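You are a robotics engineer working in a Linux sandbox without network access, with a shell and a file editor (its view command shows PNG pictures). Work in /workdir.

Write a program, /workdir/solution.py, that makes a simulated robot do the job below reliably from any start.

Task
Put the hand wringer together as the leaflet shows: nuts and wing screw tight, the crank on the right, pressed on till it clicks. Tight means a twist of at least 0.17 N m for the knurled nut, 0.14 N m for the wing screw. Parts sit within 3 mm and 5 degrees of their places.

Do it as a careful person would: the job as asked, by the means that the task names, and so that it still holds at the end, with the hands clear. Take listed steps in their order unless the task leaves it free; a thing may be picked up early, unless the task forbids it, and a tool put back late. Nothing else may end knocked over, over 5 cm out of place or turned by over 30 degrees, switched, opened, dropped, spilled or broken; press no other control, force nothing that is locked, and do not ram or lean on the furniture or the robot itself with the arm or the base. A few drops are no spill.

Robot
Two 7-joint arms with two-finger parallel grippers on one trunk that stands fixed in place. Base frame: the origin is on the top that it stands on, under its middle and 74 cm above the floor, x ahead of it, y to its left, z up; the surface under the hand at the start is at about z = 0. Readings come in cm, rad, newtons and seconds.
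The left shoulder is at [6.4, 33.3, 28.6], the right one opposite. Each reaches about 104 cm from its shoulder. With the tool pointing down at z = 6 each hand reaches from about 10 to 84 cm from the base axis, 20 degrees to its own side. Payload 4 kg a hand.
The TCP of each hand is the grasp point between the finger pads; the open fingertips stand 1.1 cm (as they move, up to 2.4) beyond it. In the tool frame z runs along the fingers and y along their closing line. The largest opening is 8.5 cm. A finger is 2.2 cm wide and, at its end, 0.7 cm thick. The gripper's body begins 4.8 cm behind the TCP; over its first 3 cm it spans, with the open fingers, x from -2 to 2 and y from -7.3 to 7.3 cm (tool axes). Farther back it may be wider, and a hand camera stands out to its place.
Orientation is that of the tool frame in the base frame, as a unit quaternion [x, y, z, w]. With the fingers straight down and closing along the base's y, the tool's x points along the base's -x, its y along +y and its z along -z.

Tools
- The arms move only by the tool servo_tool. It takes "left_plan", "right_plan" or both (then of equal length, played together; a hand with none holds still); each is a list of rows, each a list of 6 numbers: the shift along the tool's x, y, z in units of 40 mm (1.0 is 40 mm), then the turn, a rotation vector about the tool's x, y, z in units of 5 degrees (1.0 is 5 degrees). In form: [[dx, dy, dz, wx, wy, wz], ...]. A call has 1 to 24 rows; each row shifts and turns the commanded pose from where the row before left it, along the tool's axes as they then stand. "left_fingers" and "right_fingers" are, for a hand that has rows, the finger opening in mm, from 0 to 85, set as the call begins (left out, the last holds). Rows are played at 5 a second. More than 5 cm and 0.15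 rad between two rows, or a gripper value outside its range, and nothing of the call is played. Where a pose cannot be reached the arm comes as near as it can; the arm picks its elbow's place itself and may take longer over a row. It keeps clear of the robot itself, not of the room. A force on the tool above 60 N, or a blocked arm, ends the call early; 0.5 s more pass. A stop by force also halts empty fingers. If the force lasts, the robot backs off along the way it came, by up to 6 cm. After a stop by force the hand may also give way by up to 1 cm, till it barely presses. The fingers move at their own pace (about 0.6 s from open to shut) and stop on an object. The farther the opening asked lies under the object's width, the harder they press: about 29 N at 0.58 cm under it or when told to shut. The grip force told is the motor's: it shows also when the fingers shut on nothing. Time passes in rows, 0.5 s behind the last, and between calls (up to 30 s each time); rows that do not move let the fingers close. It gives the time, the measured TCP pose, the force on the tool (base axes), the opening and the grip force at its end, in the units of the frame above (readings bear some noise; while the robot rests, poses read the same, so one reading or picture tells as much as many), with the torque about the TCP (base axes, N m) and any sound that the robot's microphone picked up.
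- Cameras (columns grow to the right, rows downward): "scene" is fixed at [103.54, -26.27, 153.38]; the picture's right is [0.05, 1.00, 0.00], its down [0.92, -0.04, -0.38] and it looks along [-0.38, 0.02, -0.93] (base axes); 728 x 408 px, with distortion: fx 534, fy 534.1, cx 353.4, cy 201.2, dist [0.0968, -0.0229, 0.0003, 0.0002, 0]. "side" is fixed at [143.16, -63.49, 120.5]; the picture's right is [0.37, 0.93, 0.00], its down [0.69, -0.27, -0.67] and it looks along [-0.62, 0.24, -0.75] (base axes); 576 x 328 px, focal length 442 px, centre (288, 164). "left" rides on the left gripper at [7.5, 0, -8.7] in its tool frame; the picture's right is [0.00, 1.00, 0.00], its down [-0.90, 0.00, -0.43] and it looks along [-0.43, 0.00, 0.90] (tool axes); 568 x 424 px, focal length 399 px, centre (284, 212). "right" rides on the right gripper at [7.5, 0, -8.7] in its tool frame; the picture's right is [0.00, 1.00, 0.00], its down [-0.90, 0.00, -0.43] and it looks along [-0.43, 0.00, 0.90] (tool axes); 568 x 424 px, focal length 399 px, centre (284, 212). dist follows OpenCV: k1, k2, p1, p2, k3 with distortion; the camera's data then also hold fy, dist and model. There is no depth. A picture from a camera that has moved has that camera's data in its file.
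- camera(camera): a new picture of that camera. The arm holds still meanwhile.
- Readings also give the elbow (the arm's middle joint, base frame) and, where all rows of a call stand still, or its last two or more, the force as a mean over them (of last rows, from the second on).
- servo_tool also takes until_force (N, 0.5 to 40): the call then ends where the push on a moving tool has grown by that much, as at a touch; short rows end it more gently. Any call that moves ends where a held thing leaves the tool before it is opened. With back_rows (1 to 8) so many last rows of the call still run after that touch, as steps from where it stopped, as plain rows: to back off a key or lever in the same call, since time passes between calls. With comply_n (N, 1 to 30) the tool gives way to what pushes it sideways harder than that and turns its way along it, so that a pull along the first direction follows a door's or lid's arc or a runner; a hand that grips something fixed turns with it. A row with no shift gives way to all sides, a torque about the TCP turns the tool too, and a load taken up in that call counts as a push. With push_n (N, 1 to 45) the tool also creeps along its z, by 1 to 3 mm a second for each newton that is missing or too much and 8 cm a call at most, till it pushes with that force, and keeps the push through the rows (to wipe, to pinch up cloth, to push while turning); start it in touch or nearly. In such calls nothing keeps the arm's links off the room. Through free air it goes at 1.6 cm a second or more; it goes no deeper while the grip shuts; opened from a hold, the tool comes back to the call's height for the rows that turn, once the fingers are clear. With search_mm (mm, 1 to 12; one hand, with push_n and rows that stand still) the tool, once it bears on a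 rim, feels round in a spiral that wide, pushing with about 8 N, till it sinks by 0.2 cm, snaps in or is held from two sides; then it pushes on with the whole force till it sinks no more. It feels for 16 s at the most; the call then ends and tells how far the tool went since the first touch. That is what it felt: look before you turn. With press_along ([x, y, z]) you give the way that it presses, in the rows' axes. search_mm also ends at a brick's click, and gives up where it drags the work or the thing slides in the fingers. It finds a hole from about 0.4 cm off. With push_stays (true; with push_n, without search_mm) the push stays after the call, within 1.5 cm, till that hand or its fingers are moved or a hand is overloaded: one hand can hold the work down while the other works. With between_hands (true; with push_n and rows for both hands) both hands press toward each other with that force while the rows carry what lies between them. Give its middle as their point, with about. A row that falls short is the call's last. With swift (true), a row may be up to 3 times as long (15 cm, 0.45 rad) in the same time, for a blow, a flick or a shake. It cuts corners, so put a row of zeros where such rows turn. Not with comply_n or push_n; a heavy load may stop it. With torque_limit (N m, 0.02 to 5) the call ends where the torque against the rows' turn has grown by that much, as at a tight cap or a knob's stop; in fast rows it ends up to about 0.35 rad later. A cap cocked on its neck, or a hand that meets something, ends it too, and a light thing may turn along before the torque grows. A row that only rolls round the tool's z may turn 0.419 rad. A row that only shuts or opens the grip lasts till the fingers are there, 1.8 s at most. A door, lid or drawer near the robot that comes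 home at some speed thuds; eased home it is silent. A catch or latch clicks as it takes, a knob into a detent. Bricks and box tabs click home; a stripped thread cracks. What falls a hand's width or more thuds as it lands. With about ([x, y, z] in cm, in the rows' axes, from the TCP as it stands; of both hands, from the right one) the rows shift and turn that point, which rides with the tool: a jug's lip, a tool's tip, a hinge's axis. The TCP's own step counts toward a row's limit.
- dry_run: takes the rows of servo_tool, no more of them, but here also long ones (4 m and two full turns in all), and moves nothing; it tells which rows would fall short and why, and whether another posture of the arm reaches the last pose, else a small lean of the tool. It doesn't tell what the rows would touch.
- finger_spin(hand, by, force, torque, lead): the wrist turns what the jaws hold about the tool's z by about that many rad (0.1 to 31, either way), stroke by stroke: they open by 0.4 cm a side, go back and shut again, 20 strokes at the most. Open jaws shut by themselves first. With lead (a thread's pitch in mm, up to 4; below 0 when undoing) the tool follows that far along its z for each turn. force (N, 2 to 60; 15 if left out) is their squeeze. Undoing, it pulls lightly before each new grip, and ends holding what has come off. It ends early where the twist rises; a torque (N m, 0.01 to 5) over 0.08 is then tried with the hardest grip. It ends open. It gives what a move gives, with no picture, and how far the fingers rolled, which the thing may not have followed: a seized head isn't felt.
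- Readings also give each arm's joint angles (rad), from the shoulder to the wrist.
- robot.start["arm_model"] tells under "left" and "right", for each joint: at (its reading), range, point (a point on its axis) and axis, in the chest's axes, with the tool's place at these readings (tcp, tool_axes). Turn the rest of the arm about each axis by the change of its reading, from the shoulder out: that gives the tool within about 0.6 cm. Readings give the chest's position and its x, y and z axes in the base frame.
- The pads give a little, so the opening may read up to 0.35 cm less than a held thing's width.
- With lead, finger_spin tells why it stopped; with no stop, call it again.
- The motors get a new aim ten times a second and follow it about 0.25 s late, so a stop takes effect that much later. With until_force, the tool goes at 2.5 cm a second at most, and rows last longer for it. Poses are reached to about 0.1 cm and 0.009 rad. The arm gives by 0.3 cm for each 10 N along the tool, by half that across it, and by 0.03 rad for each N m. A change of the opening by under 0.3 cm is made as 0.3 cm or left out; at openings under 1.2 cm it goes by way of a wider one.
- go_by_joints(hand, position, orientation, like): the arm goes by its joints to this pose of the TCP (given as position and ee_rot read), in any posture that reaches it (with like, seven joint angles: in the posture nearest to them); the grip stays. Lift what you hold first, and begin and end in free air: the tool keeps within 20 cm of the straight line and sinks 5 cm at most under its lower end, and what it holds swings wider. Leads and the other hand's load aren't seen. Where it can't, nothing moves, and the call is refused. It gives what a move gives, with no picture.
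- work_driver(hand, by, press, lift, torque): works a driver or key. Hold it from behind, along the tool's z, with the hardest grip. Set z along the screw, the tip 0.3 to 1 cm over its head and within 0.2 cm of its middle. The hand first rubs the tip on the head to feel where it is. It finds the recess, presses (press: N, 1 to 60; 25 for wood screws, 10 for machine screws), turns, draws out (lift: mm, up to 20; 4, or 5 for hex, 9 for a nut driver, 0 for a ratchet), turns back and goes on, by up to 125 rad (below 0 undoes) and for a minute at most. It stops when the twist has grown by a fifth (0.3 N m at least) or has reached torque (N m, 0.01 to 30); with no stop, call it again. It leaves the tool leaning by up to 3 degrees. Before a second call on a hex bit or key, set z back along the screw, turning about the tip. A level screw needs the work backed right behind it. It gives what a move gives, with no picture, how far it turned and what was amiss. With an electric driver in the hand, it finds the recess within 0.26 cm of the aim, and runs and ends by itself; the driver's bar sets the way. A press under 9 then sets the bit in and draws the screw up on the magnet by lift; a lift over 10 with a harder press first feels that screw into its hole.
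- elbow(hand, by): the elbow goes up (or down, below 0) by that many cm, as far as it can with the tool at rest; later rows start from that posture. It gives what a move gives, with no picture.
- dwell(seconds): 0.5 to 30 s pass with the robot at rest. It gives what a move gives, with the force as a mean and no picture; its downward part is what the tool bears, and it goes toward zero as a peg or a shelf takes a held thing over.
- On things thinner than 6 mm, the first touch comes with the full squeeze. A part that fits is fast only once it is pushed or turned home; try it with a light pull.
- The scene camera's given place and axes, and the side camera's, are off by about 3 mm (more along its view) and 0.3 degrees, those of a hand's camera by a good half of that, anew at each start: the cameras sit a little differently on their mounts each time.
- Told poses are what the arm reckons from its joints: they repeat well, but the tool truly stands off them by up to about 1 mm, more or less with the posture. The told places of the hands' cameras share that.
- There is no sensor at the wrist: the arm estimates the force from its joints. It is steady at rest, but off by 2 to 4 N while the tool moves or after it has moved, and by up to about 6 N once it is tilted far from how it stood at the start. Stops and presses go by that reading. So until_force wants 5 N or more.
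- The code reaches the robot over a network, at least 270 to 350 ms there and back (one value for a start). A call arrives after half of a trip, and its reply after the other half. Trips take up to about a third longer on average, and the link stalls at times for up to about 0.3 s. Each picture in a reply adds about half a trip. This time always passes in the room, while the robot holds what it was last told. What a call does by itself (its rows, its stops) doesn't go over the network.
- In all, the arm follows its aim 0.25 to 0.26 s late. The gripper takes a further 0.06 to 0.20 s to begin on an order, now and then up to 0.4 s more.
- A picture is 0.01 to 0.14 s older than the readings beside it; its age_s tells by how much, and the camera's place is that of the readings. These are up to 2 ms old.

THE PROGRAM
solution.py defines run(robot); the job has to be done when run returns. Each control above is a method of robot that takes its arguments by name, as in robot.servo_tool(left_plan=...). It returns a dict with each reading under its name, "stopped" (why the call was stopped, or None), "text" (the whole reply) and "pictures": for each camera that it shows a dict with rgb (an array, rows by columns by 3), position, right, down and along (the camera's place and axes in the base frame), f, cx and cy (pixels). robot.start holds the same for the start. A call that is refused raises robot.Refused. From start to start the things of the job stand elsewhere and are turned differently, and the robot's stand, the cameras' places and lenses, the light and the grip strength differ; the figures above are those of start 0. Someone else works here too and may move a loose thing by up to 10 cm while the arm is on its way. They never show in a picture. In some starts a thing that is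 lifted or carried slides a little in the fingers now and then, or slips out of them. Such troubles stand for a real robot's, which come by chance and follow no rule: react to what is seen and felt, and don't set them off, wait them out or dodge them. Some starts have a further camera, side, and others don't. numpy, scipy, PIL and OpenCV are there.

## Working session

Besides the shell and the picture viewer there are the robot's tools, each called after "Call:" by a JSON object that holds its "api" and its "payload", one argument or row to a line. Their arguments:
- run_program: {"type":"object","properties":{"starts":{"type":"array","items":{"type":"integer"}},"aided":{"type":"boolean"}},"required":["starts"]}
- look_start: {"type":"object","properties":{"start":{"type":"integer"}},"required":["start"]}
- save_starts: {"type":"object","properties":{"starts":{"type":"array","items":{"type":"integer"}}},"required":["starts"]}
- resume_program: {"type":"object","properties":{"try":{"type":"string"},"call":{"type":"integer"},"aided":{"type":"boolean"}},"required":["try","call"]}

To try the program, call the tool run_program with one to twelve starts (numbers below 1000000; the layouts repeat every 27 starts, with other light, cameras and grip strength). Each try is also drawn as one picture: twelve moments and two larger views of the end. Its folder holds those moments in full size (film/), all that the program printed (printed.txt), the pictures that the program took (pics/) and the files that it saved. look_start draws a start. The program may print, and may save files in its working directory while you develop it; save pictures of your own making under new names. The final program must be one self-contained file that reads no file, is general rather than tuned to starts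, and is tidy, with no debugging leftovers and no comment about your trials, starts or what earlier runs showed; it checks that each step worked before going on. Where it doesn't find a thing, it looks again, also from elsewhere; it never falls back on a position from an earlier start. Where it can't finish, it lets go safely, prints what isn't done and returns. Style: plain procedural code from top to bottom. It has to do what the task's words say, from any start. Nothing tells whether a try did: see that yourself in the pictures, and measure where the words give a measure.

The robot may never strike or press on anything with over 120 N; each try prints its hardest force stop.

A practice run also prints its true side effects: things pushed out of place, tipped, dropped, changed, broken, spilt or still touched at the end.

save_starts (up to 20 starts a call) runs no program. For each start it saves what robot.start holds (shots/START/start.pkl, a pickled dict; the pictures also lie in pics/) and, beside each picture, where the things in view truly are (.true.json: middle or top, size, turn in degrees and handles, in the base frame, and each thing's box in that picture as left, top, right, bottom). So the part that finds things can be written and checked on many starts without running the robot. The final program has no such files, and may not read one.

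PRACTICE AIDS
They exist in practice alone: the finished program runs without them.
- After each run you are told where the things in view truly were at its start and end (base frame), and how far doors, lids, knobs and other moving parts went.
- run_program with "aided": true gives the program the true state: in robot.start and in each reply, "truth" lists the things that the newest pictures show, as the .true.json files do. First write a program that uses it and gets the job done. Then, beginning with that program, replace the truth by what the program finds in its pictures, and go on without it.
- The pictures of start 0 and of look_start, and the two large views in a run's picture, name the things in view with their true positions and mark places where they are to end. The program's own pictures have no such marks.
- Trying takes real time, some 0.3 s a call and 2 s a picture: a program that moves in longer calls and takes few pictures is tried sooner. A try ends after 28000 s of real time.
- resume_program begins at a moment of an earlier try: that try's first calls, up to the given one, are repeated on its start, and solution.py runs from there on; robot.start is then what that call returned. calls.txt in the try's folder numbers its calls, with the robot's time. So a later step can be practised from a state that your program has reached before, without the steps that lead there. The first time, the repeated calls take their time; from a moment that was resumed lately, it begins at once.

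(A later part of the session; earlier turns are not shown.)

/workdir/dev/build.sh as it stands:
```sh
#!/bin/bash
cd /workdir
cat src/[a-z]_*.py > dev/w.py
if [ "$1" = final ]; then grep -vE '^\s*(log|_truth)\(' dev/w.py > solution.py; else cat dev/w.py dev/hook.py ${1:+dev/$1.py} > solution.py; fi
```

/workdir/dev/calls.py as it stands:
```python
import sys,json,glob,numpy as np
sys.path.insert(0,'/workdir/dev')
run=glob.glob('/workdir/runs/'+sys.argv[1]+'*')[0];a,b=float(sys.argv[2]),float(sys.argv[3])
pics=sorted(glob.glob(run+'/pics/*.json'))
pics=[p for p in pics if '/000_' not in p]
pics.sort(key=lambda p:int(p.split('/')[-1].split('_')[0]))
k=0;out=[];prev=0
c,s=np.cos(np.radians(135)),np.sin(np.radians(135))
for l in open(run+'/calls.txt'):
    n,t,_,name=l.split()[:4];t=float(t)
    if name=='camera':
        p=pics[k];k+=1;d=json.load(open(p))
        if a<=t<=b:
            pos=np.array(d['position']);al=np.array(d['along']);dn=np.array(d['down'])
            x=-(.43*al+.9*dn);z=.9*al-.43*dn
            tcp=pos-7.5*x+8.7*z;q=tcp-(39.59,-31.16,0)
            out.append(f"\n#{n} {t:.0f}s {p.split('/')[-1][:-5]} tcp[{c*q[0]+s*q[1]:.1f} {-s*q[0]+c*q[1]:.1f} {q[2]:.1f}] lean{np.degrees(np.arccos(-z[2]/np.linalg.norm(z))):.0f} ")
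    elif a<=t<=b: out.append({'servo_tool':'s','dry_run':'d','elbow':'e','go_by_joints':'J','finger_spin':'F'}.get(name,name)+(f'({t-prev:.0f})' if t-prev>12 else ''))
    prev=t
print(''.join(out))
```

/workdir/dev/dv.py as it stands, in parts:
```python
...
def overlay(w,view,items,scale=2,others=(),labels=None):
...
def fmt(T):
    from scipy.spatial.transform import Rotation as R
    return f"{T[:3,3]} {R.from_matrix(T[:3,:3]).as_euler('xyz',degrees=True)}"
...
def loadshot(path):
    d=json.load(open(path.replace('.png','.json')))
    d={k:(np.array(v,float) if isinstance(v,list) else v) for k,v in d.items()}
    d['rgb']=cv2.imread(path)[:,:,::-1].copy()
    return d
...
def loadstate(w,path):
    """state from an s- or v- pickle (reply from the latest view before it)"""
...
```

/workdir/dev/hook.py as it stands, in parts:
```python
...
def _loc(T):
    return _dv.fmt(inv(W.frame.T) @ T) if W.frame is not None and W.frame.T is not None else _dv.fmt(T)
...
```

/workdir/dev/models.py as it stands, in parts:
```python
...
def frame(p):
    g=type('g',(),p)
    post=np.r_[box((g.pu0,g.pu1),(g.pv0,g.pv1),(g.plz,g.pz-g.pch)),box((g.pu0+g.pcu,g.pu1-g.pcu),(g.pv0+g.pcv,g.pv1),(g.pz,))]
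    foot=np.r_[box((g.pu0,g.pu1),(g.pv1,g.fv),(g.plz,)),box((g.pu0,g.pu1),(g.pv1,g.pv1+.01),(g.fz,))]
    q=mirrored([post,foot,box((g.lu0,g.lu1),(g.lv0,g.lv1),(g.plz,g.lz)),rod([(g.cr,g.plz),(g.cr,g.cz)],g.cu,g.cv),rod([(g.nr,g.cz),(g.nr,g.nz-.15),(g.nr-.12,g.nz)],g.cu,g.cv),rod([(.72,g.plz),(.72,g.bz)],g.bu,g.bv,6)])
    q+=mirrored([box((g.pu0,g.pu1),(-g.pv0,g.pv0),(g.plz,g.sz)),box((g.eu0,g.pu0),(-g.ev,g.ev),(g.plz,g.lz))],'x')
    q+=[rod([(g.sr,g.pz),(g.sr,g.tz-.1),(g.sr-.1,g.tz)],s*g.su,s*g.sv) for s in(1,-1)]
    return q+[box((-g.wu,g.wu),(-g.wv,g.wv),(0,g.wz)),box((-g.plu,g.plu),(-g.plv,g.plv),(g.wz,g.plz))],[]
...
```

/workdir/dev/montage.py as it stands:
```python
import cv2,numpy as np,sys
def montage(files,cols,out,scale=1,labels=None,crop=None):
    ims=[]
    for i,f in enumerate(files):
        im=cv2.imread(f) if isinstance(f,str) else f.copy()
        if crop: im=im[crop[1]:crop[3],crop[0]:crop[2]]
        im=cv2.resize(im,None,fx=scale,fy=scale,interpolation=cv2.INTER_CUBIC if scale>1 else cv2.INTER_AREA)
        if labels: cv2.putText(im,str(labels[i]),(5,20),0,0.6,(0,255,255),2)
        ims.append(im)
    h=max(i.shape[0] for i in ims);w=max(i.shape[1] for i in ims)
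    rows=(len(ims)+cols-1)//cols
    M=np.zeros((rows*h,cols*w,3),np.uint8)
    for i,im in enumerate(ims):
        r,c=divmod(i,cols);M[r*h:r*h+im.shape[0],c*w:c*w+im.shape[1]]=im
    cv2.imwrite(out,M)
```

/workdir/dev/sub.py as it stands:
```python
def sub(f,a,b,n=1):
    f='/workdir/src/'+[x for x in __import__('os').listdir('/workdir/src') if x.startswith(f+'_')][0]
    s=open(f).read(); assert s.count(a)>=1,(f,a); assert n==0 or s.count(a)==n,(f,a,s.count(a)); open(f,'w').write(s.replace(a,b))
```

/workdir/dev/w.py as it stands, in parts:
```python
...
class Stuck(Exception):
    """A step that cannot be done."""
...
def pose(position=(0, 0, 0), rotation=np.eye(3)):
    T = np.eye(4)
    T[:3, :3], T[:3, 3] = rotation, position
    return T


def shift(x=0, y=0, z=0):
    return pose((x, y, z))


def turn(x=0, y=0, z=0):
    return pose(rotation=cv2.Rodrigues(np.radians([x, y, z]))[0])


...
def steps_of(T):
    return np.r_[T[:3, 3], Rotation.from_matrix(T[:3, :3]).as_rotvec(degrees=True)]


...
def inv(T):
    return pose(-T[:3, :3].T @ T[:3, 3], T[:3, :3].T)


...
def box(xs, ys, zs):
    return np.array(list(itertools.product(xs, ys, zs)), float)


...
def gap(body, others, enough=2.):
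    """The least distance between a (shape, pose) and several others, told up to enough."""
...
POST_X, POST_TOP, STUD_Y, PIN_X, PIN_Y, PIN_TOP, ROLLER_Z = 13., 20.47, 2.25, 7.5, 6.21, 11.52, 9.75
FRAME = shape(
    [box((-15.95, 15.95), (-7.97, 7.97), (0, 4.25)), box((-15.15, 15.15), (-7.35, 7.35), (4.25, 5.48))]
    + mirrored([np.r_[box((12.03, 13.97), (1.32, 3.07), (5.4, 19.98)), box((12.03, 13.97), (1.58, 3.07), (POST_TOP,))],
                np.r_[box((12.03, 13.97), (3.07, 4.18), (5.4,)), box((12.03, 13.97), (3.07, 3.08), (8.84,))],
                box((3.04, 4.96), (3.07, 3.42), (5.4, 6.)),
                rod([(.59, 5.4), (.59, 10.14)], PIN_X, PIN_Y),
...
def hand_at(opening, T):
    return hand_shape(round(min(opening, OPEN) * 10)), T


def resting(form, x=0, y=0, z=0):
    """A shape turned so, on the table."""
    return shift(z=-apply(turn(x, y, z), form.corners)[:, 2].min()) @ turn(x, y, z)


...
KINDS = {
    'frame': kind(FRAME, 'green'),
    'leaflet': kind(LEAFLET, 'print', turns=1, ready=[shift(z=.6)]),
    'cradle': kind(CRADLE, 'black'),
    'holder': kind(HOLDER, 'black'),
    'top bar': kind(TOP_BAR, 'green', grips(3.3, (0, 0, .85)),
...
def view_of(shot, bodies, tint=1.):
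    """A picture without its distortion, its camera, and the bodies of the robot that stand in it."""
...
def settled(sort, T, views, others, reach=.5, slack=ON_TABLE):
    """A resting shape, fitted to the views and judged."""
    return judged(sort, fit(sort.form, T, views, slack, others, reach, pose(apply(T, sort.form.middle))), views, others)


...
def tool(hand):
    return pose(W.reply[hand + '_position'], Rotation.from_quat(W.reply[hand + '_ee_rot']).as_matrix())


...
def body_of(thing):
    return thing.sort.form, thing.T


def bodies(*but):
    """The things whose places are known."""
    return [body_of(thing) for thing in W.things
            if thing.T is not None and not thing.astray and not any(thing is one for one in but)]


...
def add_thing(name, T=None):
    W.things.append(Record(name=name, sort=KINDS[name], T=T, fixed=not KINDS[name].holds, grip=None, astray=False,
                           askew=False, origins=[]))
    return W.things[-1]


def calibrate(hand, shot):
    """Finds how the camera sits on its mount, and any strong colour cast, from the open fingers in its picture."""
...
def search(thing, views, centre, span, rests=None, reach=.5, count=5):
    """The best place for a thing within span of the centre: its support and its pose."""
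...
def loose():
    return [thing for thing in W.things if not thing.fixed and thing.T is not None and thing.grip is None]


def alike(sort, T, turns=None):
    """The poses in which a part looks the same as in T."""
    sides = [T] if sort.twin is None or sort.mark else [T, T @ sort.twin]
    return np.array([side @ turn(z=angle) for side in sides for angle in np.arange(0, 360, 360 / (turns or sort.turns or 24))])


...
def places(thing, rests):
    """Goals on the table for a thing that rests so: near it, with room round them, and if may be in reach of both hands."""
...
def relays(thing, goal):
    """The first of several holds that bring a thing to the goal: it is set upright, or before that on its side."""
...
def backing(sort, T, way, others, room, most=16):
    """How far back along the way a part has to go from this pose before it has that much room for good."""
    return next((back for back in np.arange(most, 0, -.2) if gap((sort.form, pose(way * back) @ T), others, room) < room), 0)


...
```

```bash
cd /workdir; python3 dev/calls.py 038_start78 90 420 | cut -c1-110; python3 dev/calls.py 038_start70 150 502 | cut -c1-110
```

```text
d(30)sdss
#42 110s 055_right tcp[35.7 -21.8 8.4] lean0 ssssdssss
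#52 129s 067_right tcp[1.1 -12.8 14.9] lean1 ssds
#57 142s 073_right tcp[1.1 0.2 15.0] lean0 
#58 143s 074_left tcp[12.8 -15.2 28.2] lean45 ss
#61 149s 078_right tcp[1.1 0.2 9.4] lean0 
#62 149s 079_left tcp[12.8 -15.2 28.2] lean45 s
#64 152s 082_right tcp[1.1 0.2 9.3] lean0 
#65 153s 083_left tcp[12.8 -15.2 28.2] lean45 s
#67 156s 085_right tcp[1.1 0.1 9.4] lean0 
#68 156s 086_left tcp[12.8 -15.2 28.2] lean45 ssssss
#75 174s 095_right tcp[0.7 0.2 13.1] lean1 
#76 174s 096_left tcp[12.8 -15.2 28.2] lean45 dsds
#81 182s 102_right tcp[-0.2 1.4 30.4] lean0 dsssdsses
#91 200s 113_left tcp[19.6 8.6 12.3] lean0 ssssdsssses
#103 221s 127_left tcp[29.0 -0.0 9.2] lean0 sssssdsssdss
#116 244s 142_right tcp[30.0 -0.0 12.8] lean0 ssssdsssssdse
#130 282s 158_right tcp[-11.9 0.2 30.4] lean0 
#131 283s 159_left tcp[1.4 0.0 31.8] lean45 s
#133 285s 161_right tcp[-11.9 0.1 28.0] lean0 
#134 286s 162_left tcp[1.3 0.0 31.8] lean45 sss(17)s
#139 309s 169_right tcp[-11.4 -0.3 30.0] lean1 
#140 310s 170_left tcp[1.3 0.0 31.8] lean45 ss
#143 315s 173_right tcp[-11.8 0.4 28.0] lean8 
#144 316s 174_left tcp[1.3 0.0 31.8] lean45 s
#146 318s 176_right tcp[-12.0 0.5 27.9] lean8 
#147 318s 177_left tcp[1.3 0.0 31.8] lean45 s
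#149 321s 179_right tcp[-12.1 0.4 27.9] lean9 
#150 321s 180_left tcp[1.3 0.0 31.8] lean45 sss(17)s
#155 345s 187_right tcp[-11.6 0.0 30.0] lean7 
#156 346s 188_left tcp[1.3 0.0 31.8] lean45 ss
#159 351s 191_right tcp[-12.2 0.5 27.9] lean17 
#160 351s 192_left tcp[1.3 0.0 31.8] lean45 sss(17)sdsdsssssese
#176 401s 210_right tcp[39.1 -20.5 9.6] lean17 sssssdss
#185 415s 219_right tcp[38.4 -23.3 27.0] lean0 d
ss
#62 154s 079_right tcp[-0.0 0.0 9.4] lean0 
#63 155s 080_left tcp[11.7 -15.5 28.1] lean45 s
#65 157s 082_right tcp[0.0 -0.1 9.4] lean0 
#66 158s 083_left tcp[11.7 -15.5 28.1] lean45 sss
#70 165s 088_right tcp[0.1 -0.1 12.8] lean0 
#71 166s 089_left tcp[11.7 -15.5 28.1] lean45 dssssdsss
#81 184s 101_left tcp[20.3 8.7 12.8] lean0 ssssdssss
#91 200s 112_left tcp[41.0 -3.2 9.8] lean0 sssssdsdsse
#103 223s 126_right tcp[41.1 -3.3 12.9] lean0 ssssdssssds
#115 257s 141_right tcp[-12.8 -0.1 30.5] lean0 
#116 257s 142_left tcp[1.1 0.2 31.9] lean45 ss
#119 262s 145_right tcp[-12.9 -0.1 28.3] lean0 
#120 262s 146_left tcp[1.1 0.2 31.8] lean45 ssss
#125 275s 152_right tcp[-13.0 -0.0 23.2] lean0 
#126 276s 153_left tcp[1.1 0.2 31.8] lean45 dssssdss
#135 291s 163_left tcp[21.9 14.7 12.7] lean12 ssssdsesesss
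#148 324s 177_left tcp[12.9 -0.7 30.5] lean12 s
#150 327s 180_left tcp[13.0 -0.6 28.0] lean12 ssss
#155 341s 185_left tcp[13.0 -0.6 21.2] lean12 dsdssese
#164 357s 195_right tcp[17.2 3.8 22.5] lean20 eds
#168 366s 200_right tcp[-26.9 -13.5 9.3] lean0 ssssdssds
#178 392s 211_right tcp[0.1 -0.0 24.1] lean0 
#179 393s 212_left tcp[12.8 -16.3 39.0] lean45 ss
#182 399s 215_right tcp[-0.1 -0.1 17.2] lean0 
#183 400s 216_left tcp[12.8 -16.3 39.0] lean45 s
#185 402s 218_right tcp[0.1 -0.0 17.3] lean0 
#186 403s 219_left tcp[12.8 -16.3 39.0] lean45 s
#188 406s 221_right tcp[0.0 -0.1 17.3] lean0 
#189 406s 222_left tcp[12.8 -16.3 39.0] lean45 sss
#193 416s 227_right tcp[-0.0 -0.0 15.9] lean0 
#194 417s 228_left tcp[12.8 -16.3 39.0] lean45 dsds
#199 426s 233_right tcp[9.2 -13.4 9.4] lean12 ssssdsds
#208 449s 243_right tcp[0.1 -0.1 24.3] lean12 
#209 449s 244_left tcp[12.6 -15.7 40.0] lean45 ss
#212 456s 248_right tcp[0.1 -0.1 17.2] lean13 
#213 457s 249_left tcp[12.6 -15.7 40.0] lean45 sss
#217 464s 253_right tcp[0.2 -0.0 19.6] lean13 
#218 464s 254_left tcp[12.6 -15.7 40.0] lean45 dsdss
#224 479s 261_right tcp[25.9 7.4 8.7] lean24 ssssdsssd
```

```bash
cd /workdir; cat src/b_parts.py
```

```text
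# ---------------------------------------------------------------- the wringer and the robot, as shapes

POST_X, POST_TOP, STUD_Y, PIN_X, PIN_Y, PIN_TOP, ROLLER_Z = 13., 20.47, 2.25, 7.5, 6.21, 11.52, 9.75

FRAME = shape(
    [box((-15.95, 15.95), (-7.97, 7.97), (0, 4.25)), box((-15.15, 15.15), (-7.35, 7.35), (4.25, 5.48))]
    + mirrored([np.r_[box((12.03, 13.97), (1.32, 3.07), (5.4, 19.98)), box((12.03, 13.97), (1.58, 3.07), (POST_TOP,))],
                np.r_[box((12.03, 13.97), (3.07, 4.18), (5.4,)), box((12.03, 13.97), (3.07, 3.08), (8.84,))],
                box((3.04, 4.96), (3.07, 3.42), (5.4, 6.)),
                rod([(.59, 5.4), (.59, 10.14)], PIN_X, PIN_Y),
                rod([(.29, 10.14), (.29, 11.37), (.17, PIN_TOP)], PIN_X, PIN_Y, 12),
                rod([(.72, 5.4), (.72, 5.98)], 13.5, 5.8, 6)])
    + mirrored([box((12.03, 13.97), (-1.32, 1.32), (5.4, 7.86)), box((11.18, 12.03), (-1.18, 1.18), (5.4, 6.))], 'x')
    + [rod([(.3, POST_TOP), (.3, 22.63), (.2, 22.73)], end * POST_X, end * STUD_Y, 12) for end in (1, -1)],
    spacing=.4)
LEAFLET = shape([apply(turn(x=60), box((-21, 21), (0, 30.2), (-.2, 0)))], spacing=1.)
PAN = shape([box((-10.8, 10.8), (-2.7, 2.7), (0, .2))] + mirrored([box((-10.5, 10.5), (2.69, 2.9), (0, 1.57))], 'y')
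            + mirrored([box((10.79, 11), (-2.4, 2.4), (0, 1.57))], 'x')
            + mirrored([np.r_[box((10.5,), (2.69, 2.9), (0, 1.57)), box((10.79, 11), (2.4,), (0, 1.57)),
                              box((10.85,), (2.75,), (0, 1.57))]]), spacing=.3)
BEARING = shape([box((-1.45, 1.45), (-1.24, 1.24), (0, 1.4))]
                + mirrored([np.r_[box((-1.45, 1.45), (.55, 1.24), (1.4,)), box((-1.45, 1.45), (.7, 1.24), (5.65,))]], 'y')
                + mirrored([box((1.07, 1.45), (1.24, 1.79), (0, 5.65))]), spacing=.2)
ROLLER_SOLIDS = [along_x(rod([(1.7, -11.36), (1.8, -11.26), (1.8, 11.26), (1.7, 11.36)], sides=32)),
                 along_x(rod([(.49, -14.75), (.49, 14.75)], sides=16))]
SHORT_ROLLER = shape(ROLLER_SOLIDS, spacing=.4)
LONG_ROLLER = shape(ROLLER_SOLIDS + [along_x(rod([(.73, 14.68), (.73, 15.)], sides=16)),
                                     along_x(rod([(.49, 15.), (.49, 16.73)], sides=16))], spacing=.4)
BLOCK = shape([box((-1.45, 1.45), (-1.24, 1.24), (0, 1.78)), rod([(.35, 1.78), (.35, 2.88), (.25, 3.)], sides=16)]
              + mirrored([box((1.07, 1.45), (1.24, 1.79), (0, 1.78))]), spacing=.2)
SPRING = shape([rod([(.72, 0), (.82, .2), (.82, 2.), (.72, 2.2)])], [(0, 0, 0, .58), (0, 0, 2.2, .58)], spacing=.2)
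BAR = shape([box((-14.47, 14.47), (-1.14, 1.14), (0, .9)), box((-11.9, 11.9), (-1.66, 1.66), (.22, .68)),
             rod([(.25, .9), (.25, 1.5)], sides=12)])
PAD = shape([rod([(1.18, 0), (1.18, .9), (1.06, 1.)])], [(0, 0, 0, .3)], spacing=.2)
TOP_BAR = shape([box((-9.55, 9.55), (-1.65, 1.65), (0, 1.15)), rod([(1.15, 1.15), (1.15, 2.)])]
                + mirrored([np.r_[box((9.55,), (-1.65, 1.65), (0, 1.15)), box((11.5, 14.52), (-3.09, 3.09), (0, 1.15))]], 'x'),
                [(0, 0, 2., .43), (POST_X, STUD_Y, 1.15, .34), (-POST_X, -STUD_Y, 1.15, .34)])
NUT = shape([rod([(.85, 0), (.85, .5)]), rod([(1.14, .5), (1.23, .59), (1.23, 1.51), (1.14, 1.6)])],
            [(0, 0, 0, .33), (0, 0, 1.6, .33)], spacing=.2)
BALL = rod([(np.cos(angle), np.sin(angle)) for angle in np.radians(range(-75, 76, 30))], sides=12)
WING_SCREW = shape([rod([(.86, 0), (.86, 2.28), (.76, 2.38)]), rod([(.4, -2.8), (.4, 0)], sides=12),
                    (box((-1.87, 1.87), (-.28, .28), (1.14, 1.97))[:, None] + .3 * BALL).reshape(-1, 3)], spacing=.2)
HOLDER = shape([box((-1.18, 1.18), (-1.18, 1.18), (0, 3.15))])
BOARD = shape([box((-10, 10), (-2.6, 2.6), (0, 1.1))], [(PIN_X, 0, 1.1, .34), (-PIN_X, 0, 1.1, .34)])
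CRANK = shape([along_x(rod([(.98, 0), (.98, 2.61)])), box((2., 2.58), (0, 7.55), (-.6, .6)),
               along_x(rod([(.76, 2.58), (.98, 5.), (.96, 7.25), (.7, 7.5)], 6.81))], spacing=.2)
CRANK.inner = np.r_[box((.5, 1.3, 2.1), (-.5, 0, .5), (0,)), box((2.3,), np.arange(1, 6, .33), (.2,))]
CRADLE = shape([box((-10, 10), (-2.5, 2.5), (0, .4))] + mirrored([box((8.2, 9.4), (1, 2.4), (.4, 1.5))]), spacing=.5)

HANDS = ('right', 'left')
OPEN, UPPER_ARM, FOREARM, WRIST = 8.5, 42.1, 31.4, 31.
CAMERA = pose((7.5, 0, -8.7), Rotation.from_matrix([[0, -.9026, -.4304], [1, 0, 0], [0, -.4304, .9026]]).as_matrix())
POLE = shift(-.3, 0, 11) @ turn(y=-14.7)
TRUNK = shape([rod([(4.6, 0), (4.6, 3), (3.4, 10)], sides=12), apply(POLE, box((-9, 5.5), (-2.7, 2.7), (-2.5, 0))),
               apply(POLE, rod([(2.4, 0), (2.4, 80)], sides=12))], spacing=1.)
LIMB = shape([rod([(2.5, -4.6), (4.8, -2), (4.8, 14), (2.5, 16.6)], sides=10)], spacing=2.)


def tips_of(opening):
    """How far the fingertips stand beyond the TCP."""
    return np.sqrt(5.75 ** 2 - (opening / 2 - .57) ** 2) - 3.32


def finger(inner, outer, tip, half=1.1):
    angles = np.radians([0, 22.5, 45, 67.5, 90])
    outline = [(half, tip - 3.73)] + list(zip(half - .48 + .48 * np.cos(angles), tip - .48 + .48 * np.sin(angles)))
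    return np.concatenate([box((-x, x), (inner, outer), (z,)) for x, z in outline])


@lru_cache(None)
def hand_shape(millimetres):
    """The gripper at this opening, with its camera and the wrist, in the tool frame."""
    y, tip = millimetres / 20, tips_of(millimetres / 10)
    pivot = tip - 4.43

    def link(half, *joints):
        return np.concatenate([along_x(rod([(.6, -half), (.6, half)], *joint, sides=8)) for joint in joints])

    return shape(mirrored([finger(y, y + .68, tip),
                           np.r_[box((-.8, .8), (y + .6,), (tip - .4,)), box((-.8, .8), (y + .6, y + 1.35), (tip - 1.6, pivot))],
                           link(1.95, (y + .75, pivot), (1.27, -7.75)),
                           link(1.4, (y + .75, pivot), (y + 2.65, pivot - .4), (6.3, -6.2 - .62 * y), (3.1, -8.4))], 'y')
                 + [np.r_[box((-2, 2), (-2, 2), (-4.8,)), box((-2, 2), (-4.2, 4.2), (-7.8,))],
                    rod([(4.2, -7.8), (4.8, -14), (4.8, -36)], sides=12), box((-5.5, -3), (-2, 2), (-8.3, -12.2)),
                    box((3, 10), (-1.4, 1.4), (-9.4, -12)), box((8, 10), (-1.4, 1.4), (-8.2, -9.4)),
                    box((3.3, 8.2), (-4.7, 4.7), (-13.3, -17))], spacing=.5)


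def hand_at(opening, T):
    return hand_shape(round(min(opening, OPEN) * 10)), T


def resting(form, x=0, y=0, z=0):
    """A shape turned so, on the table."""
    return shift(z=-apply(turn(x, y, z), form.corners)[:, 2].min()) @ turn(x, y, z)


def grips(width, place, rolls=(0, 180), slides=(0,), leans=(0, 12, -12, 24, -24, 36, -36), bite=.6, cost=0., axes=np.eye(4)):
    """Ways to hold a part for its seat: tool poses in its axes, with the fingertips bite beyond the place."""
    return [Record(width=width, cost=cost + abs(lean) / 12 + abs(slide), seats=True,
                   T=shift(*place) @ axes @ turn(z=roll) @ shift(slide) @ turn(y=lean) @ DOWN @ shift(z=bite - tips_of(width)))
            for slide in slides for roll in rolls for lean in leans]


def tipping_grips(form, width, place, rolls=(0, 180), seats=()):
    """Ways to hold a part from all round, with the fingertips clear of each side on which it may lie.

    seats: the leans that also do for its seat."""
    holds = []
    for roll, lean in itertools.product(rolls, range(-180, 180, 15)):
        corners = apply(turn(z=-roll) @ shift(*-np.array(place)), form.corners)
        T = turn(y=lean) @ DOWN @ shift(z=.6 - tips_of(width))
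        tips = apply(T, finger(0, 0, tips_of(width)))
        back = np.where(T[:3, 2] > .45, np.minimum(corners.max(0) - .18 - tips.max(0), 0),
                        np.where(T[:3, 2] < -.45, np.maximum(corners.min(0) + .18 - tips.min(0), 0), 0))
        holds.append(Record(width=width, cost=4., seats=abs(lean) in seats, T=shift(*place) @ turn(z=roll) @ pose(back) @ T))
    return holds


def pinches(width, way, xs=(0,), ys=(0,), zs=(0,)):
    """Places where the fingers can close on a part that way."""
    return [(width, place, np.array(way)) for place in box(xs, ys, zs)]


def round_pinches(width, axis, **places):
    return [pinch for angle in range(0, 180, 15) for pinch in pinches(width, (aligned(axis) @ turn(z=angle))[:3, 0], **places)]


def kind(form, colour, holds=(), pinches=(), turns=2, ready=(np.eye(4),), sides=({},), twin=None, mark=None):
    """turns: how often it looks the same in a turn (0: always); ready: how it is laid out at first; sides: how it can
    lie on the table; twin: a turn that leaves its outline the same; mark: the edges that tell it from its twin."""
    if twin is not None and mark is None:
        holds = holds + [Record(**{**vars(hold), 'T': twin @ hold.T}) for hold in holds if hold.seats]
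    return Record(form=form, colour=colour, holds=holds, pinches=pinches, turns=turns, ready=ready, twin=twin,
                  mark=None if mark is None else only(form, mark), rests=[resting(form, **angles) for angles in sides],
                  poses=np.array([hold.T for hold in holds]), long=bool(holds) and form.radius > 8)


def round_kind(form, colour, width, height, **options):
    holds = grips(width, (0, 0, height), ALL_ROUND, (0, .45, -.45)) + tipping_grips(form, width, form.middle, ALL_ROUND)
    places = round_pinches(width, Z, zs=[form.middle[2]]) + pinches(form.high[2], Z, zs=[form.middle[2]])
    return kind(form, colour, holds, places, 0, **{'sides': ({}, dict(y=90)), **options})


def slide_kind(form, colour, height, aside, middle, heights):
    holds = (grips(2.9, (0, 0, height), ACROSS) + grips(3.58, (0, 0, aside), slides=(1, -1), cost=2)
             + tipping_grips(form, 2.9, (0, 0, middle), ACROSS) + tipping_grips(form, 3.58, (0, 0, middle)))
    places = (pinches(2.9, X, zs=heights) + pinches(3.58, Y, (-1.1, 1.1), zs=heights)
              + pinches(form.high[2], Z, zs=[form.middle[2]]))
    return kind(form, colour, holds, places, sides=({}, dict(x=90), dict(y=90), dict(x=180)))


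X, Y, Z = np.eye(3)
ACROSS, ALL_ROUND, ALONG = (90, 270), range(0, 360, 15), np.arange(-8.4, 8.5, 2.8)
KINDS = {
    'frame': kind(FRAME, 'green'),
    'leaflet': kind(LEAFLET, 'print', turns=1, ready=[shift(z=.6)]),
    'cradle': kind(CRADLE, 'black'),
    'holder': kind(HOLDER, 'black'),
    'top bar': kind(TOP_BAR, 'green', grips(3.3, (0, 0, .85)),
                    pinches(3.3, Y, ALONG, zs=[.6]) + pinches(1.15, Z, (-3, 3), zs=[.58])),
    'feed board': kind(BOARD, 'wood', grips(5.2, (0, 0, .85)),
                       pinches(5.2, Y, ALONG, zs=[.55]) + pinches(1.1, Z, (-3, 0, 3), (-1.5, 1.5), [.55])),
    'long roller': kind(LONG_ROLLER, 'pale', grips(3.6, (0, 0, 0), bite=1.1), round_pinches(3.6, X, xs=ALONG), 1,
                        [shift(z=2.2)], twin=turn(z=180), mark=LONG_ROLLER.points[:, 0] > 14.6),
    'short roller': kind(SHORT_ROLLER, 'pale', grips(3.6, (0, 0, 0), slides=(0, 1.3, -1.3), bite=1.1),
                         round_pinches(3.6, X, xs=ALONG), ready=[shift(z=2.2)]),
    'drip pan': kind(PAN, 'pale', grips(5.8, (0, 0, 1.)),
                     pinches(5.8, Y, ALONG, zs=[.8]) + pinches(.2, Y, ALONG, (-2.8, 2.8), [1.])),
    'pressure bar': kind(BAR, 'pale', grips(3.35, (0, 0, .8)),
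                         pinches(3.35, Y, ALONG, zs=[.45]) + pinches(.9, Z, (-2.2, 2.2), zs=[.45])),
    'crank': kind(CRANK, 'green', [hold for y in (3., 3.8) for hold in grips(
        .58, (2.29, y, 0), leans=(0, 14, -14, 22, -22), bite=.35, cost=y / 3, axes=turn(x=180) @ turn(z=90))],
        pinches(.58, X, [2.29], (2.6, 4.2)) + pinches(1.2, Z, [2.29], [3.4]) + round_pinches(1.96, X, xs=[1.])
        + round_pinches(1.95, X, xs=[5.8], ys=[6.81]), 1, [resting(CRANK), resting(CRANK, x=180)], (dict(x=180),)),
    'pressure block': slide_kind(BLOCK, 'red', 1.1, 1.1, .9, [.9]),
    'spring': round_kind(SPRING, 'blue', 1.7, 1.6, twin=shift(z=2.2) @ turn(x=180)),
    'thrust pad': round_kind(PAD, 'orange', 2.35, .85, twin=shift(z=1) @ turn(x=180),
                             mark=np.linalg.norm(PAD.points, axis=1) < .5),
    'knurled nut': round_kind(NUT, 'brass', 2.46, 1.1, sides=({}, dict(y=90), dict(x=180))),
    'bearing block': slide_kind(BEARING, 'black', 4.95, 4.5, 2.8, (.9, 2.8, 4.7)),
    'wing screw': kind(WING_SCREW, 'black', grips(1.72, (0, 0, 1.5))
                       + grips(4.4, (0, 0, 1.7), ACROSS, cost=1) + tipping_grips(WING_SCREW, 4.4, (0, 0, 1.55), ACROSS, (45, 60)),
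                       pinches(1.72, Y, zs=[1.2]) + pinches(4.35, X, zs=[1.55]) + round_pinches(.8, Z, zs=[-1.5]),
                       2, [shift(z=3.15)], (dict(x=90), dict(x=180))),
}
PAIRS = ('feed board', 'pressure block', 'spring', 'knurled nut', 'bearing block')
STANDS = {'long roller': 'cradle', 'short roller': 'cradle', 'wing screw': 'holder'}
```

```bash
cd /workdir/dev; cat >> dv.py <<'E'
def rawviews(w,run,upto=None,names=None):
    """views of a final run, from its pictures alone"""
    W=w.W;W.reply={'left_width':8.53,'right_width':8.53};W.things=[];W.frame=None;W.missed=[]
    w.log=lambda *a:None; w._loc=lambda T:fmt(w.inv(W.frame.T)@T); w._truth=lambda *a:None; w._dv=sys.modules[__name__]
    for h in w.HANDS: w.calibrate(h,loadshot(f'{run}/pics/000_{h}.png'))
    out=[]
    for f in sorted(glob.glob(run+'/pics/*.png'),key=lambda p:int(os.path.basename(p).split('_')[0])):
        n,cam=os.path.basename(f)[:-4].split('_');n=int(n)
        if (upto is not None and n>upto) or (names is not None and n not in names): continue
        v=w.view_of(loadshot(f),[],W.tint.get(cam,1.));v.camera=cam;v.n=n
        if cam in w.HANDS:
            v.tool=v.T@w.inv(w.CAMERA);v.T=v.tool@W.mount[cam];v.bodies=[w.hand_at(8.5,v.tool)]
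        out.append(v)
    return out
E
cat > t_tmp.py <<'E'
from dv import *; import w; from w import *
run='/workdir/runs/038_start78'
vs=rawviews(w,run,50); print([(v.n,v.camera) for v in vs])
fr=add_thing('frame'); sc=[v for v in vs if v.camera=='scene'][-1:]
s,T=search(fr,sc,(45,-15),70,reach=1.2); print(s,fmt(T))
close=[v for v in vs if v.camera=='right' and v.n>0]
for reach in (1.2,.4):
    s,_,T=settled(fr.sort,T,close,[],reach); print(s,fmt(T))
T0=shift(39.59,-31.16)@turn(z=135)
s,_,T1=settled(fr.sort,T0,close,[],.4); print('true',s,fmt(T1))
montage([overlay(w,v,[(FRAME,T)],1) for v in close]+[overlay(w,sc[0],[(FRAME,T)],.8)],3,'/workdir/v/a.png')
E
python3 t_tmp.py
```

```text
[(0, 'scene'), (0, 'left'), (0, 'right'), (0, 'side'), (5, 'scene'), (10, 'right'), (14, 'right'), (17, 'right'), (21, 'right'), (24, 'right'), (29, 'right'), (38, 'left'), (42, 'left'), (46, 'left')]
0.5489923558026407 [ 38.12 -31.02  -0.  ] [  0.    -0.   134.98]
0.3218257645968489 [ 38.87 -30.69  -0.  ] [ -0.02  -0.02 134.52]
0.4198650849034659 [ 39.19 -30.86   0.  ] [ -0.01  -0.04 134.76]
true 0.8286908077994429 [ 39.52 -31.18   0.02] [  0.03  -0.04 135.03]
```

```bash
cd /workdir/dev; cat > t_tmp2.py <<'E'
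from dv import *; import w; from w import *
def goal_for(name,seat,drop=0.):
    sort,way=KINDS[name],seat[:3,2]
    built=[body_of(t) for t in W.things if t.fixed]
    entry=backing(sort,seat,way,built,.3)+.6
    hover=max(entry,backing(sort,seat,way,built,.9)+.3,(PIN_TOP+1-seat[2,3])*way[2])
    return Record(poses=alike(sort,seat,None),way=way,hover=hover,drop=drop,seat=True)
run='/workdir/runs/036_start59'
for step,name,seat,drop,spots in ((6,'pressure block',shift(13,0,13.78),2.5,((41,-3),(35,-21),(32,-18),(26,-12))),(10,'thrust pad',shift(z=17.76+.9),0,((35,-3),(6,-12)))):
    loadstate(w,run+f'/s{step}.pkl'); W.missed=[]
    th=next(t for t in loose() if t.name==name); g=goal_for(name,W.frame.T@seat,drop)
    for x,y in spots:
      for yaw in (0,45,90):
        th.T=W.frame.T@shift(x,y)@turn(z=yaw)@resting(th.sort.form,x=180); t=time.time()
        p=next(relays(th,g),None)
        print(name,x,y,yaw,round(gap(body_of(th),bodies(th),7),1),p and (p.hand,w._loc(p.target)),round(time.time()-t,1))
E
python3 t_tmp2.py
```

```text
pressure block 41 -3 0 0.8 None 3.0
pressure block 41 -3 45 0.2 ('right', '[ 39.5  -21.     1.79] [90.  0. 90.]') 2.5
pressure block 41 -3 90 0.5 ('right', '[ 39.5  -21.     1.79] [-90.  -0. -90.]') 2.4
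pressure block 35 -21 0 4.3 ('right', '[ 39.94 -22.06   1.79] [ 90.  -0. 135.]') 1.2
pressure block 35 -21 45 2.9 ('right', '[ 39.5  -21.     1.79] [90.  0. 90.]') 1.1
pressure block 35 -21 90 4.5 ('right', '[ 39.5  -21.     1.79] [-90.  -0. -90.]') 1.0
pressure block 32 -18 0 1.3 ('right', '[ 39.5  -21.     1.79] [90.  0. 90.]') 1.1
pressure block 32 -18 45 0.8 ('right', '[ 39.5  -21.     1.79] [90.  0. 90.]') 1.0
pressure block 32 -18 90 1.6 ('right', '[ 39.5  -21.     1.79] [90.  0. 90.]') 1.0
pressure block 26 -12 0 1.7 ('left', '[ 41.   -19.5    1.79] [-90.   0. 180.]') 0.9
pressure block 26 -12 45 0.8 ('right', '[ 39.5  -21.     1.79] [90.  0. 90.]') 1.1
pressure block 26 -12 90 1.4 ('right', '[ 39.5  -21.     1.79] [-90.  -0. -90.]') 1.2
thrust pad 35 -3 0 3.2 None 5.9
thrust pad 35 -3 45 3.2 None 5.6
thrust pad 35 -3 90 3.2 None 5.5
thrust pad 6 -12 0 -0.2 None 6.0
thrust pad 6 -12 45 -0.2 None 6.2
thrust pad 6 -12 90 -0.2 None 6.1
```

View /workdir/v/a.png

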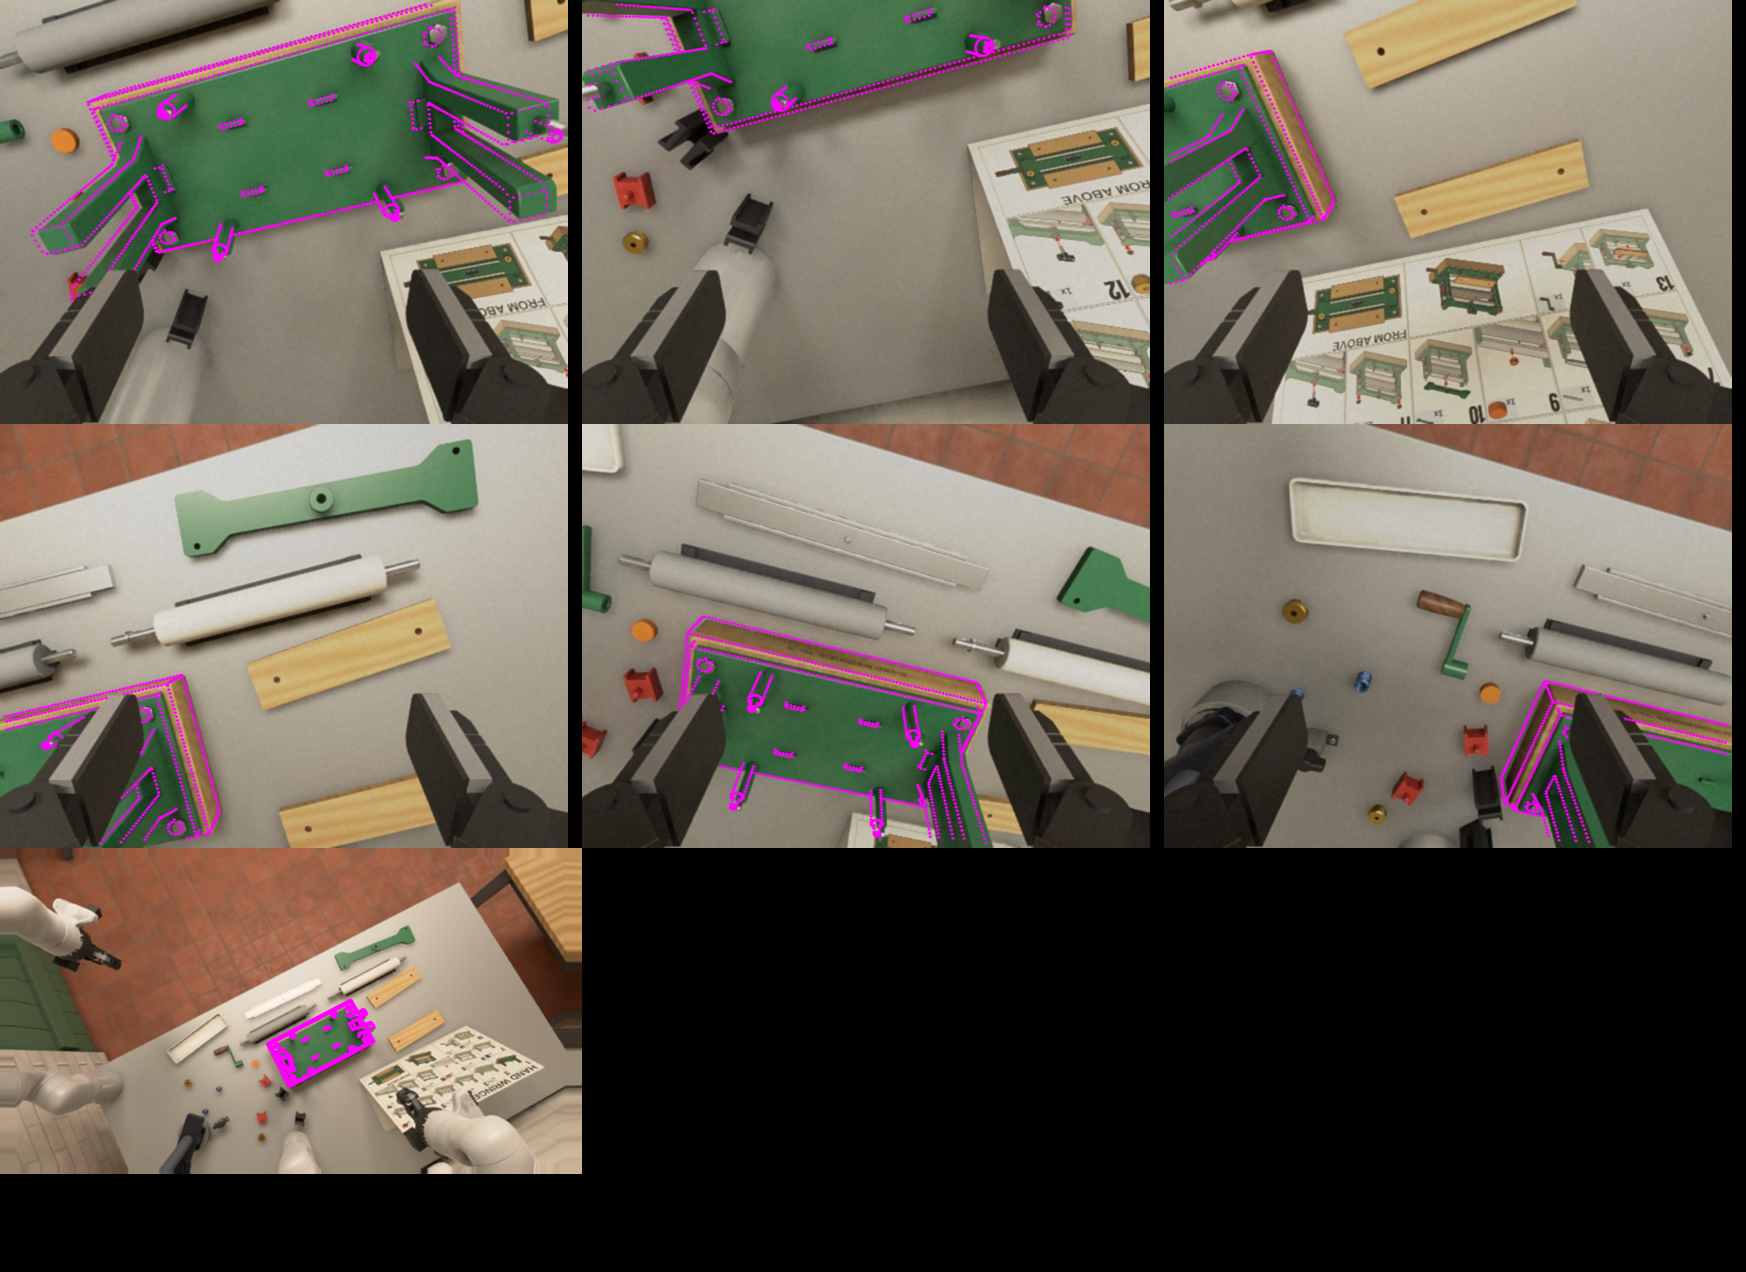

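```bash
cd /workdir/dev; cat > t_tmp.py <<'E'
from dv import *; import w; from w import *
rng=np.random.default_rng(1)
T0=shift(39.59,-31.16)@turn(z=135)
runs=sorted(glob.glob('/workdir/runs/038_*')+glob.glob('/workdir/runs/036_*'))[int(sys.argv[1])::2]
for run in runs:
    vs=rawviews(w,run,50)
    fr=add_thing('frame'); sc=[v for v in vs if v.camera=='scene'][-1:]
    s0,Ts=search(fr,sc,(45,-15),70,reach=1.2)
    if abs(steps_of(inv(T0)@Ts)[5])>90: Ts=Ts@turn(z=180)
    close=[v for v in vs if v.camera=='right' and v.n>0 and v.tool[2,3]>25][:6]
    out=f'{run[-11:]} {len(close)} scene {s0:.2f} {steps_of(inv(T0)@Ts)[[0,1,5]]}'
    for T in (Ts,T0@shift(*rng.uniform(-2.2,2.2,2))@turn(z=rng.uniform(-2,2))):
        t=time.time()
        starts=[T@shift(x,y) for x,y,_ in box((-1.4,0,1.4),(-1.4,0,1.4),(0,))]
        for reach in (1.2,.8,.4):
            s,_,T=max((settled(fr.sort,T,close,[],reach) for T in starts),key=lambda one:one[0]); starts=[T]
        out+=f' | {s:.2f} {steps_of(inv(T0)@T)[[0,1,5]]} {time.time()-t:.0f}s'
    print(out,flush=True)
E
python3 t_tmp.py 0 > /tmp/o0 & python3 t_tmp.py 1 > /tmp/o1; wait; cat /tmp/o0 /tmp/o1
```

```text
036_start56 6 scene 0.69 [ 0.27 -0.3   0.06] | 0.84 [-0.04 -0.17 -0.01] 2s | 0.84 [-0.04 -0.17 -0.01] 2s
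036_start58 6 scene 0.61 [-0.02 -0.64  0.1 ] | 0.83 [ 0.04 -0.12  0.01] 2s | 0.83 [ 0.04 -0.12  0.01] 2s
036_start60 6 scene 0.74 [ 0.27 -0.38  0.26] | 0.84 [ 0.07 -0.05 -0.09] 2s | 0.84 [ 0.07 -0.05 -0.09] 2s
036_start62 6 scene 0.61 [ 0.25 -0.24 -0.14] | 0.82 [ 0.11 -0.02 -0.  ] 2s | 0.83 [ 0.11 -0.02 -0.  ] 2s
036_start64 6 scene 0.73 [-0.35 -0.52 -0.18] | 0.84 [-0.02 -0.03  0.03] 2s | 0.84 [-0.02 -0.03  0.03] 2s
036_start66 6 scene 0.66 [ 0.13 -0.24 -0.24] | 0.84 [0.12 0.01 0.01] 2s | 0.84 [0.12 0.01 0.01] 2s
038_start68 6 scene 0.75 [ 0.68 -0.66 -0.34] | 0.88 [ 0.03 -0.06 -0.  ] 2s | 0.87 [ 0.03 -0.06 -0.01] 2s
038_start70 6 scene 0.68 [-0.2  -0.61 -0.28] | 0.81 [ 0.05 -0.15 -0.12] 2s | 0.82 [ 0.05 -0.15 -0.11] 2s
038_start72 6 scene 0.69 [0.06 0.06 0.03] | 0.84 [ 0.06 -0.08 -0.04] 2s | 0.84 [ 0.06 -0.08 -0.04] 2s
038_start74 6 scene 0.73 [-0.06  0.23  0.33] | 0.87 [ 0.09 -0.14  0.  ] 2s | 0.87 [ 0.09 -0.14  0.01] 2s
038_start76 6 scene 0.71 [-0.07  0.38  0.03] | 0.86 [-0.01  0.02  0.02] 2s | 0.87 [-0.01  0.02  0.02] 2s
038_start78 6 scene 0.55 [ 1.14  0.93 -0.02] | 0.83 [0.04 0.06 0.02] 2s | 0.83 [0.04 0.06 0.02] 2s
036_start57 6 scene 0.57 [0.65 0.   0.19] | 0.80 [ 0.09 -0.16  0.07] 2s | 0.80 [ 0.09 -0.16  0.07] 2s
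036_start59 6 scene 0.69 [-0.19  0.43 -0.16] | 0.88 [-0.07 -0.04 -0.06] 2s | 0.88 [-0.07 -0.04 -0.06] 2s
036_start61 6 scene 0.77 [-0.08 -0.22  0.12] | 0.86 [ 0.06 -0.14  0.01] 2s | 0.86 [ 0.06 -0.14  0.01] 2s
036_start63 6 scene 0.63 [-0.4  -0.08  0.14] | 0.84 [-0.01 -0.07 -0.04] 2s | 0.84 [-0.01 -0.07 -0.04] 2s
036_start65 6 scene 0.70 [ 0.57 -0.31  0.12] | 0.87 [ 0.08 -0.13 -0.09] 2s | 0.87 [ 0.08 -0.13 -0.09] 2s
036_start67 6 scene 0.72 [-0.26  1.03  0.05] | 0.89 [-0.04  0.01 -0.14] 2s | 0.89 [-0.04  0.01 -0.14] 2s
038_start69 6 scene 0.60 [-0.68  0.51  0.02] | 0.86 [-0.06 -0.04  0.02] 2s | 0.87 [-0.06 -0.04  0.02] 2s
038_start71 6 scene 0.67 [-0.04 -0.19 -0.13] | 0.74 [ 0.16 -0.13  0.1 ] 2s | 0.74 [ 0.16 -0.13  0.1 ] 2s
038_start73 6 scene 0.71 [-0.09 -0.22  0.17] | 0.79 [ 0.11 -0.15 -0.06] 2s | 0.79 [ 0.11 -0.15 -0.06] 2s
038_start75 6 scene 0.73 [-0.22  0.49 -0.09] | 0.83 [ 0.02 -0.07  0.03] 2s | 0.83 [ 0.02 -0.07  0.03] 2s
038_start77 6 scene 0.69 [-0.5  -0.28  0.12] | 0.88 [-0.02  0.04  0.04] 2s | 0.88 [-0.02  0.04  0.05] 2s
038_start79 6 scene 0.70 [-0.07  0.2   0.35] | 0.83 [0.2  0.03 0.14] 2s | 0.83 [0.2  0.03 0.14] 2s
```

```bash
cd /workdir/dev; python3 - <<'E'
from sub import sub
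sub('e', """def find_leaflet(""", """def refit_frame(views):
    \"\"\"The frame's edges repeat, so the fit to close views starts from several places.\"\"\"
    for enough in (.7, .6, .45):
        starts = [W.frame.T @ pose(offset) for offset in box((-1.4, 0, 1.4), (-1.4, 0, 1.4), (0,))]
        for reach in (1.2, .8, .4):
            score, _, W.frame.T = max((settled(W.frame.sort, T, views, [], reach) for T in starts), key=lambda one: one[0])
            starts = [W.frame.T]
        if score > enough:
            return
    raise Stuck('the frame does not show clearly')


def find_leaflet(""")
sub('e', """    for reach in (1.2, .4):
        W.frame.T = settled(W.frame.sort, W.frame.T, [view for view in close if view.camera == 'right'], [], reach)[2]
""", """    refit_frame([view for view in close if view.camera == 'right'])
""")
E
./build.sh x_a; cat fake_more.py | head -70; cat fk.sh; python3 - <<'E'
import sys; sys.path.insert(0,'/workdir/dev')
from dv import *
ims=[cv2.resize(cv2.imread(f'/workdir/runs/038_start71/pics/{n}.png'),None,fx=1.1,fy=1.1) for n in ('479_right','501_left','517_left')]+[cv2.resize(cv2.imread(f'/workdir/runs/038_start70/pics/{n}.png'),None,fx=1.1,fy=1.1) for n in ('362_right','390_right','425_right')]
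montage(ims,3,'/workdir/v/a.png')
E
```

```text
_travel=w.travel
def travel(hand,goal,opening=None,beyond=()):
    r=_travel(hand,goal,opening,beyond)
    if not r and os.environ.get('D'):
        held=W.held[hand];load=held and (held.sort.form,held.grip);o=obstacles(hand)
        print('   travel fails',hand,w._loc(tool(hand)),'->',w._loc(goal),'polar',to_polar(hand,tool(hand)),to_polar(hand,goal),'room',[round(clearance(T,width(hand),o,load,3),2) for T in (tool(hand),goal)],'routes',next(routes(hand,goal,width(hand)),None) is not None,reaches(hand,goal))
    return r
w.travel=travel

_play=w.play
def play(hand,path,*a,**k):
    t=W.held[hand]
    if t and os.environ.get('P') and len(path)>2 and 'until_force' not in k:
        L=[inv(W.frame.T)@T@t.grip for T in [tool(hand)]+path]
        m=np.array([apply(T,t.sort.form.middle) for T in L]); z=np.array([apply(T,t.sort.form.corners)[:,2].min() for T in L])
        d=np.linalg.norm(np.diff(m[:,:2],axis=0),axis=1); over=((np.abs(m[1:,0])<16)&(np.abs(m[1:,1])<8))
        if d.sum()>3 and (z.max()>10 or m[:,1].min()<min(m[0,1],m[-1,1],-20)-.5 or d[over].sum()>2): notes.append((f'{t.name[:6]}{hand[0]}',f'z{z.max():.0f} y{m[:,1].min():.0f} o{d[over].sum():.0f}'))
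    return _play(hand,path,*a,**k)
w.play=play
_travel2=w.travel
def travel(hand,goal,opening=None,beyond=()):
    t=W.held[hand]
    if t and os.environ.get('Q'): print('   carry',t.name,hand,apply(inv(W.frame.T),middle_of(t)).round(),'->',apply(inv(W.frame.T)@goal@t.grip,t.sort.form.middle).round(),to_polar(hand,tool(hand)).round(),to_polar(hand,goal).round())
    return _travel2(hand,goal,opening,beyond)
w.travel=travel
W.chance=np.random.default_rng(0)
w.inspect=lambda *a:True
#!/bin/bash
cd /workdir/dev; export OMP_NUM_THREADS=1 OPENBLAS_NUM_THREADS=1
a=();b=();i=0; for s in ${@:-$(seq 0 26)}; do if ((i++%2)); then b+=($s); else a+=($s); fi; done
(timeout 570 python3 fake.py ${a[@]} > /tmp/a.txt 2>&1 &  timeout 570 python3 fake.py ${b[@]} >/tmp/b.txt 2>&1; wait); cat /tmp/a.txt /tmp/b.txt | sed "s/'//g; s/ block//g; s/pics [0-9]* //" | tr "\n" "|"
```

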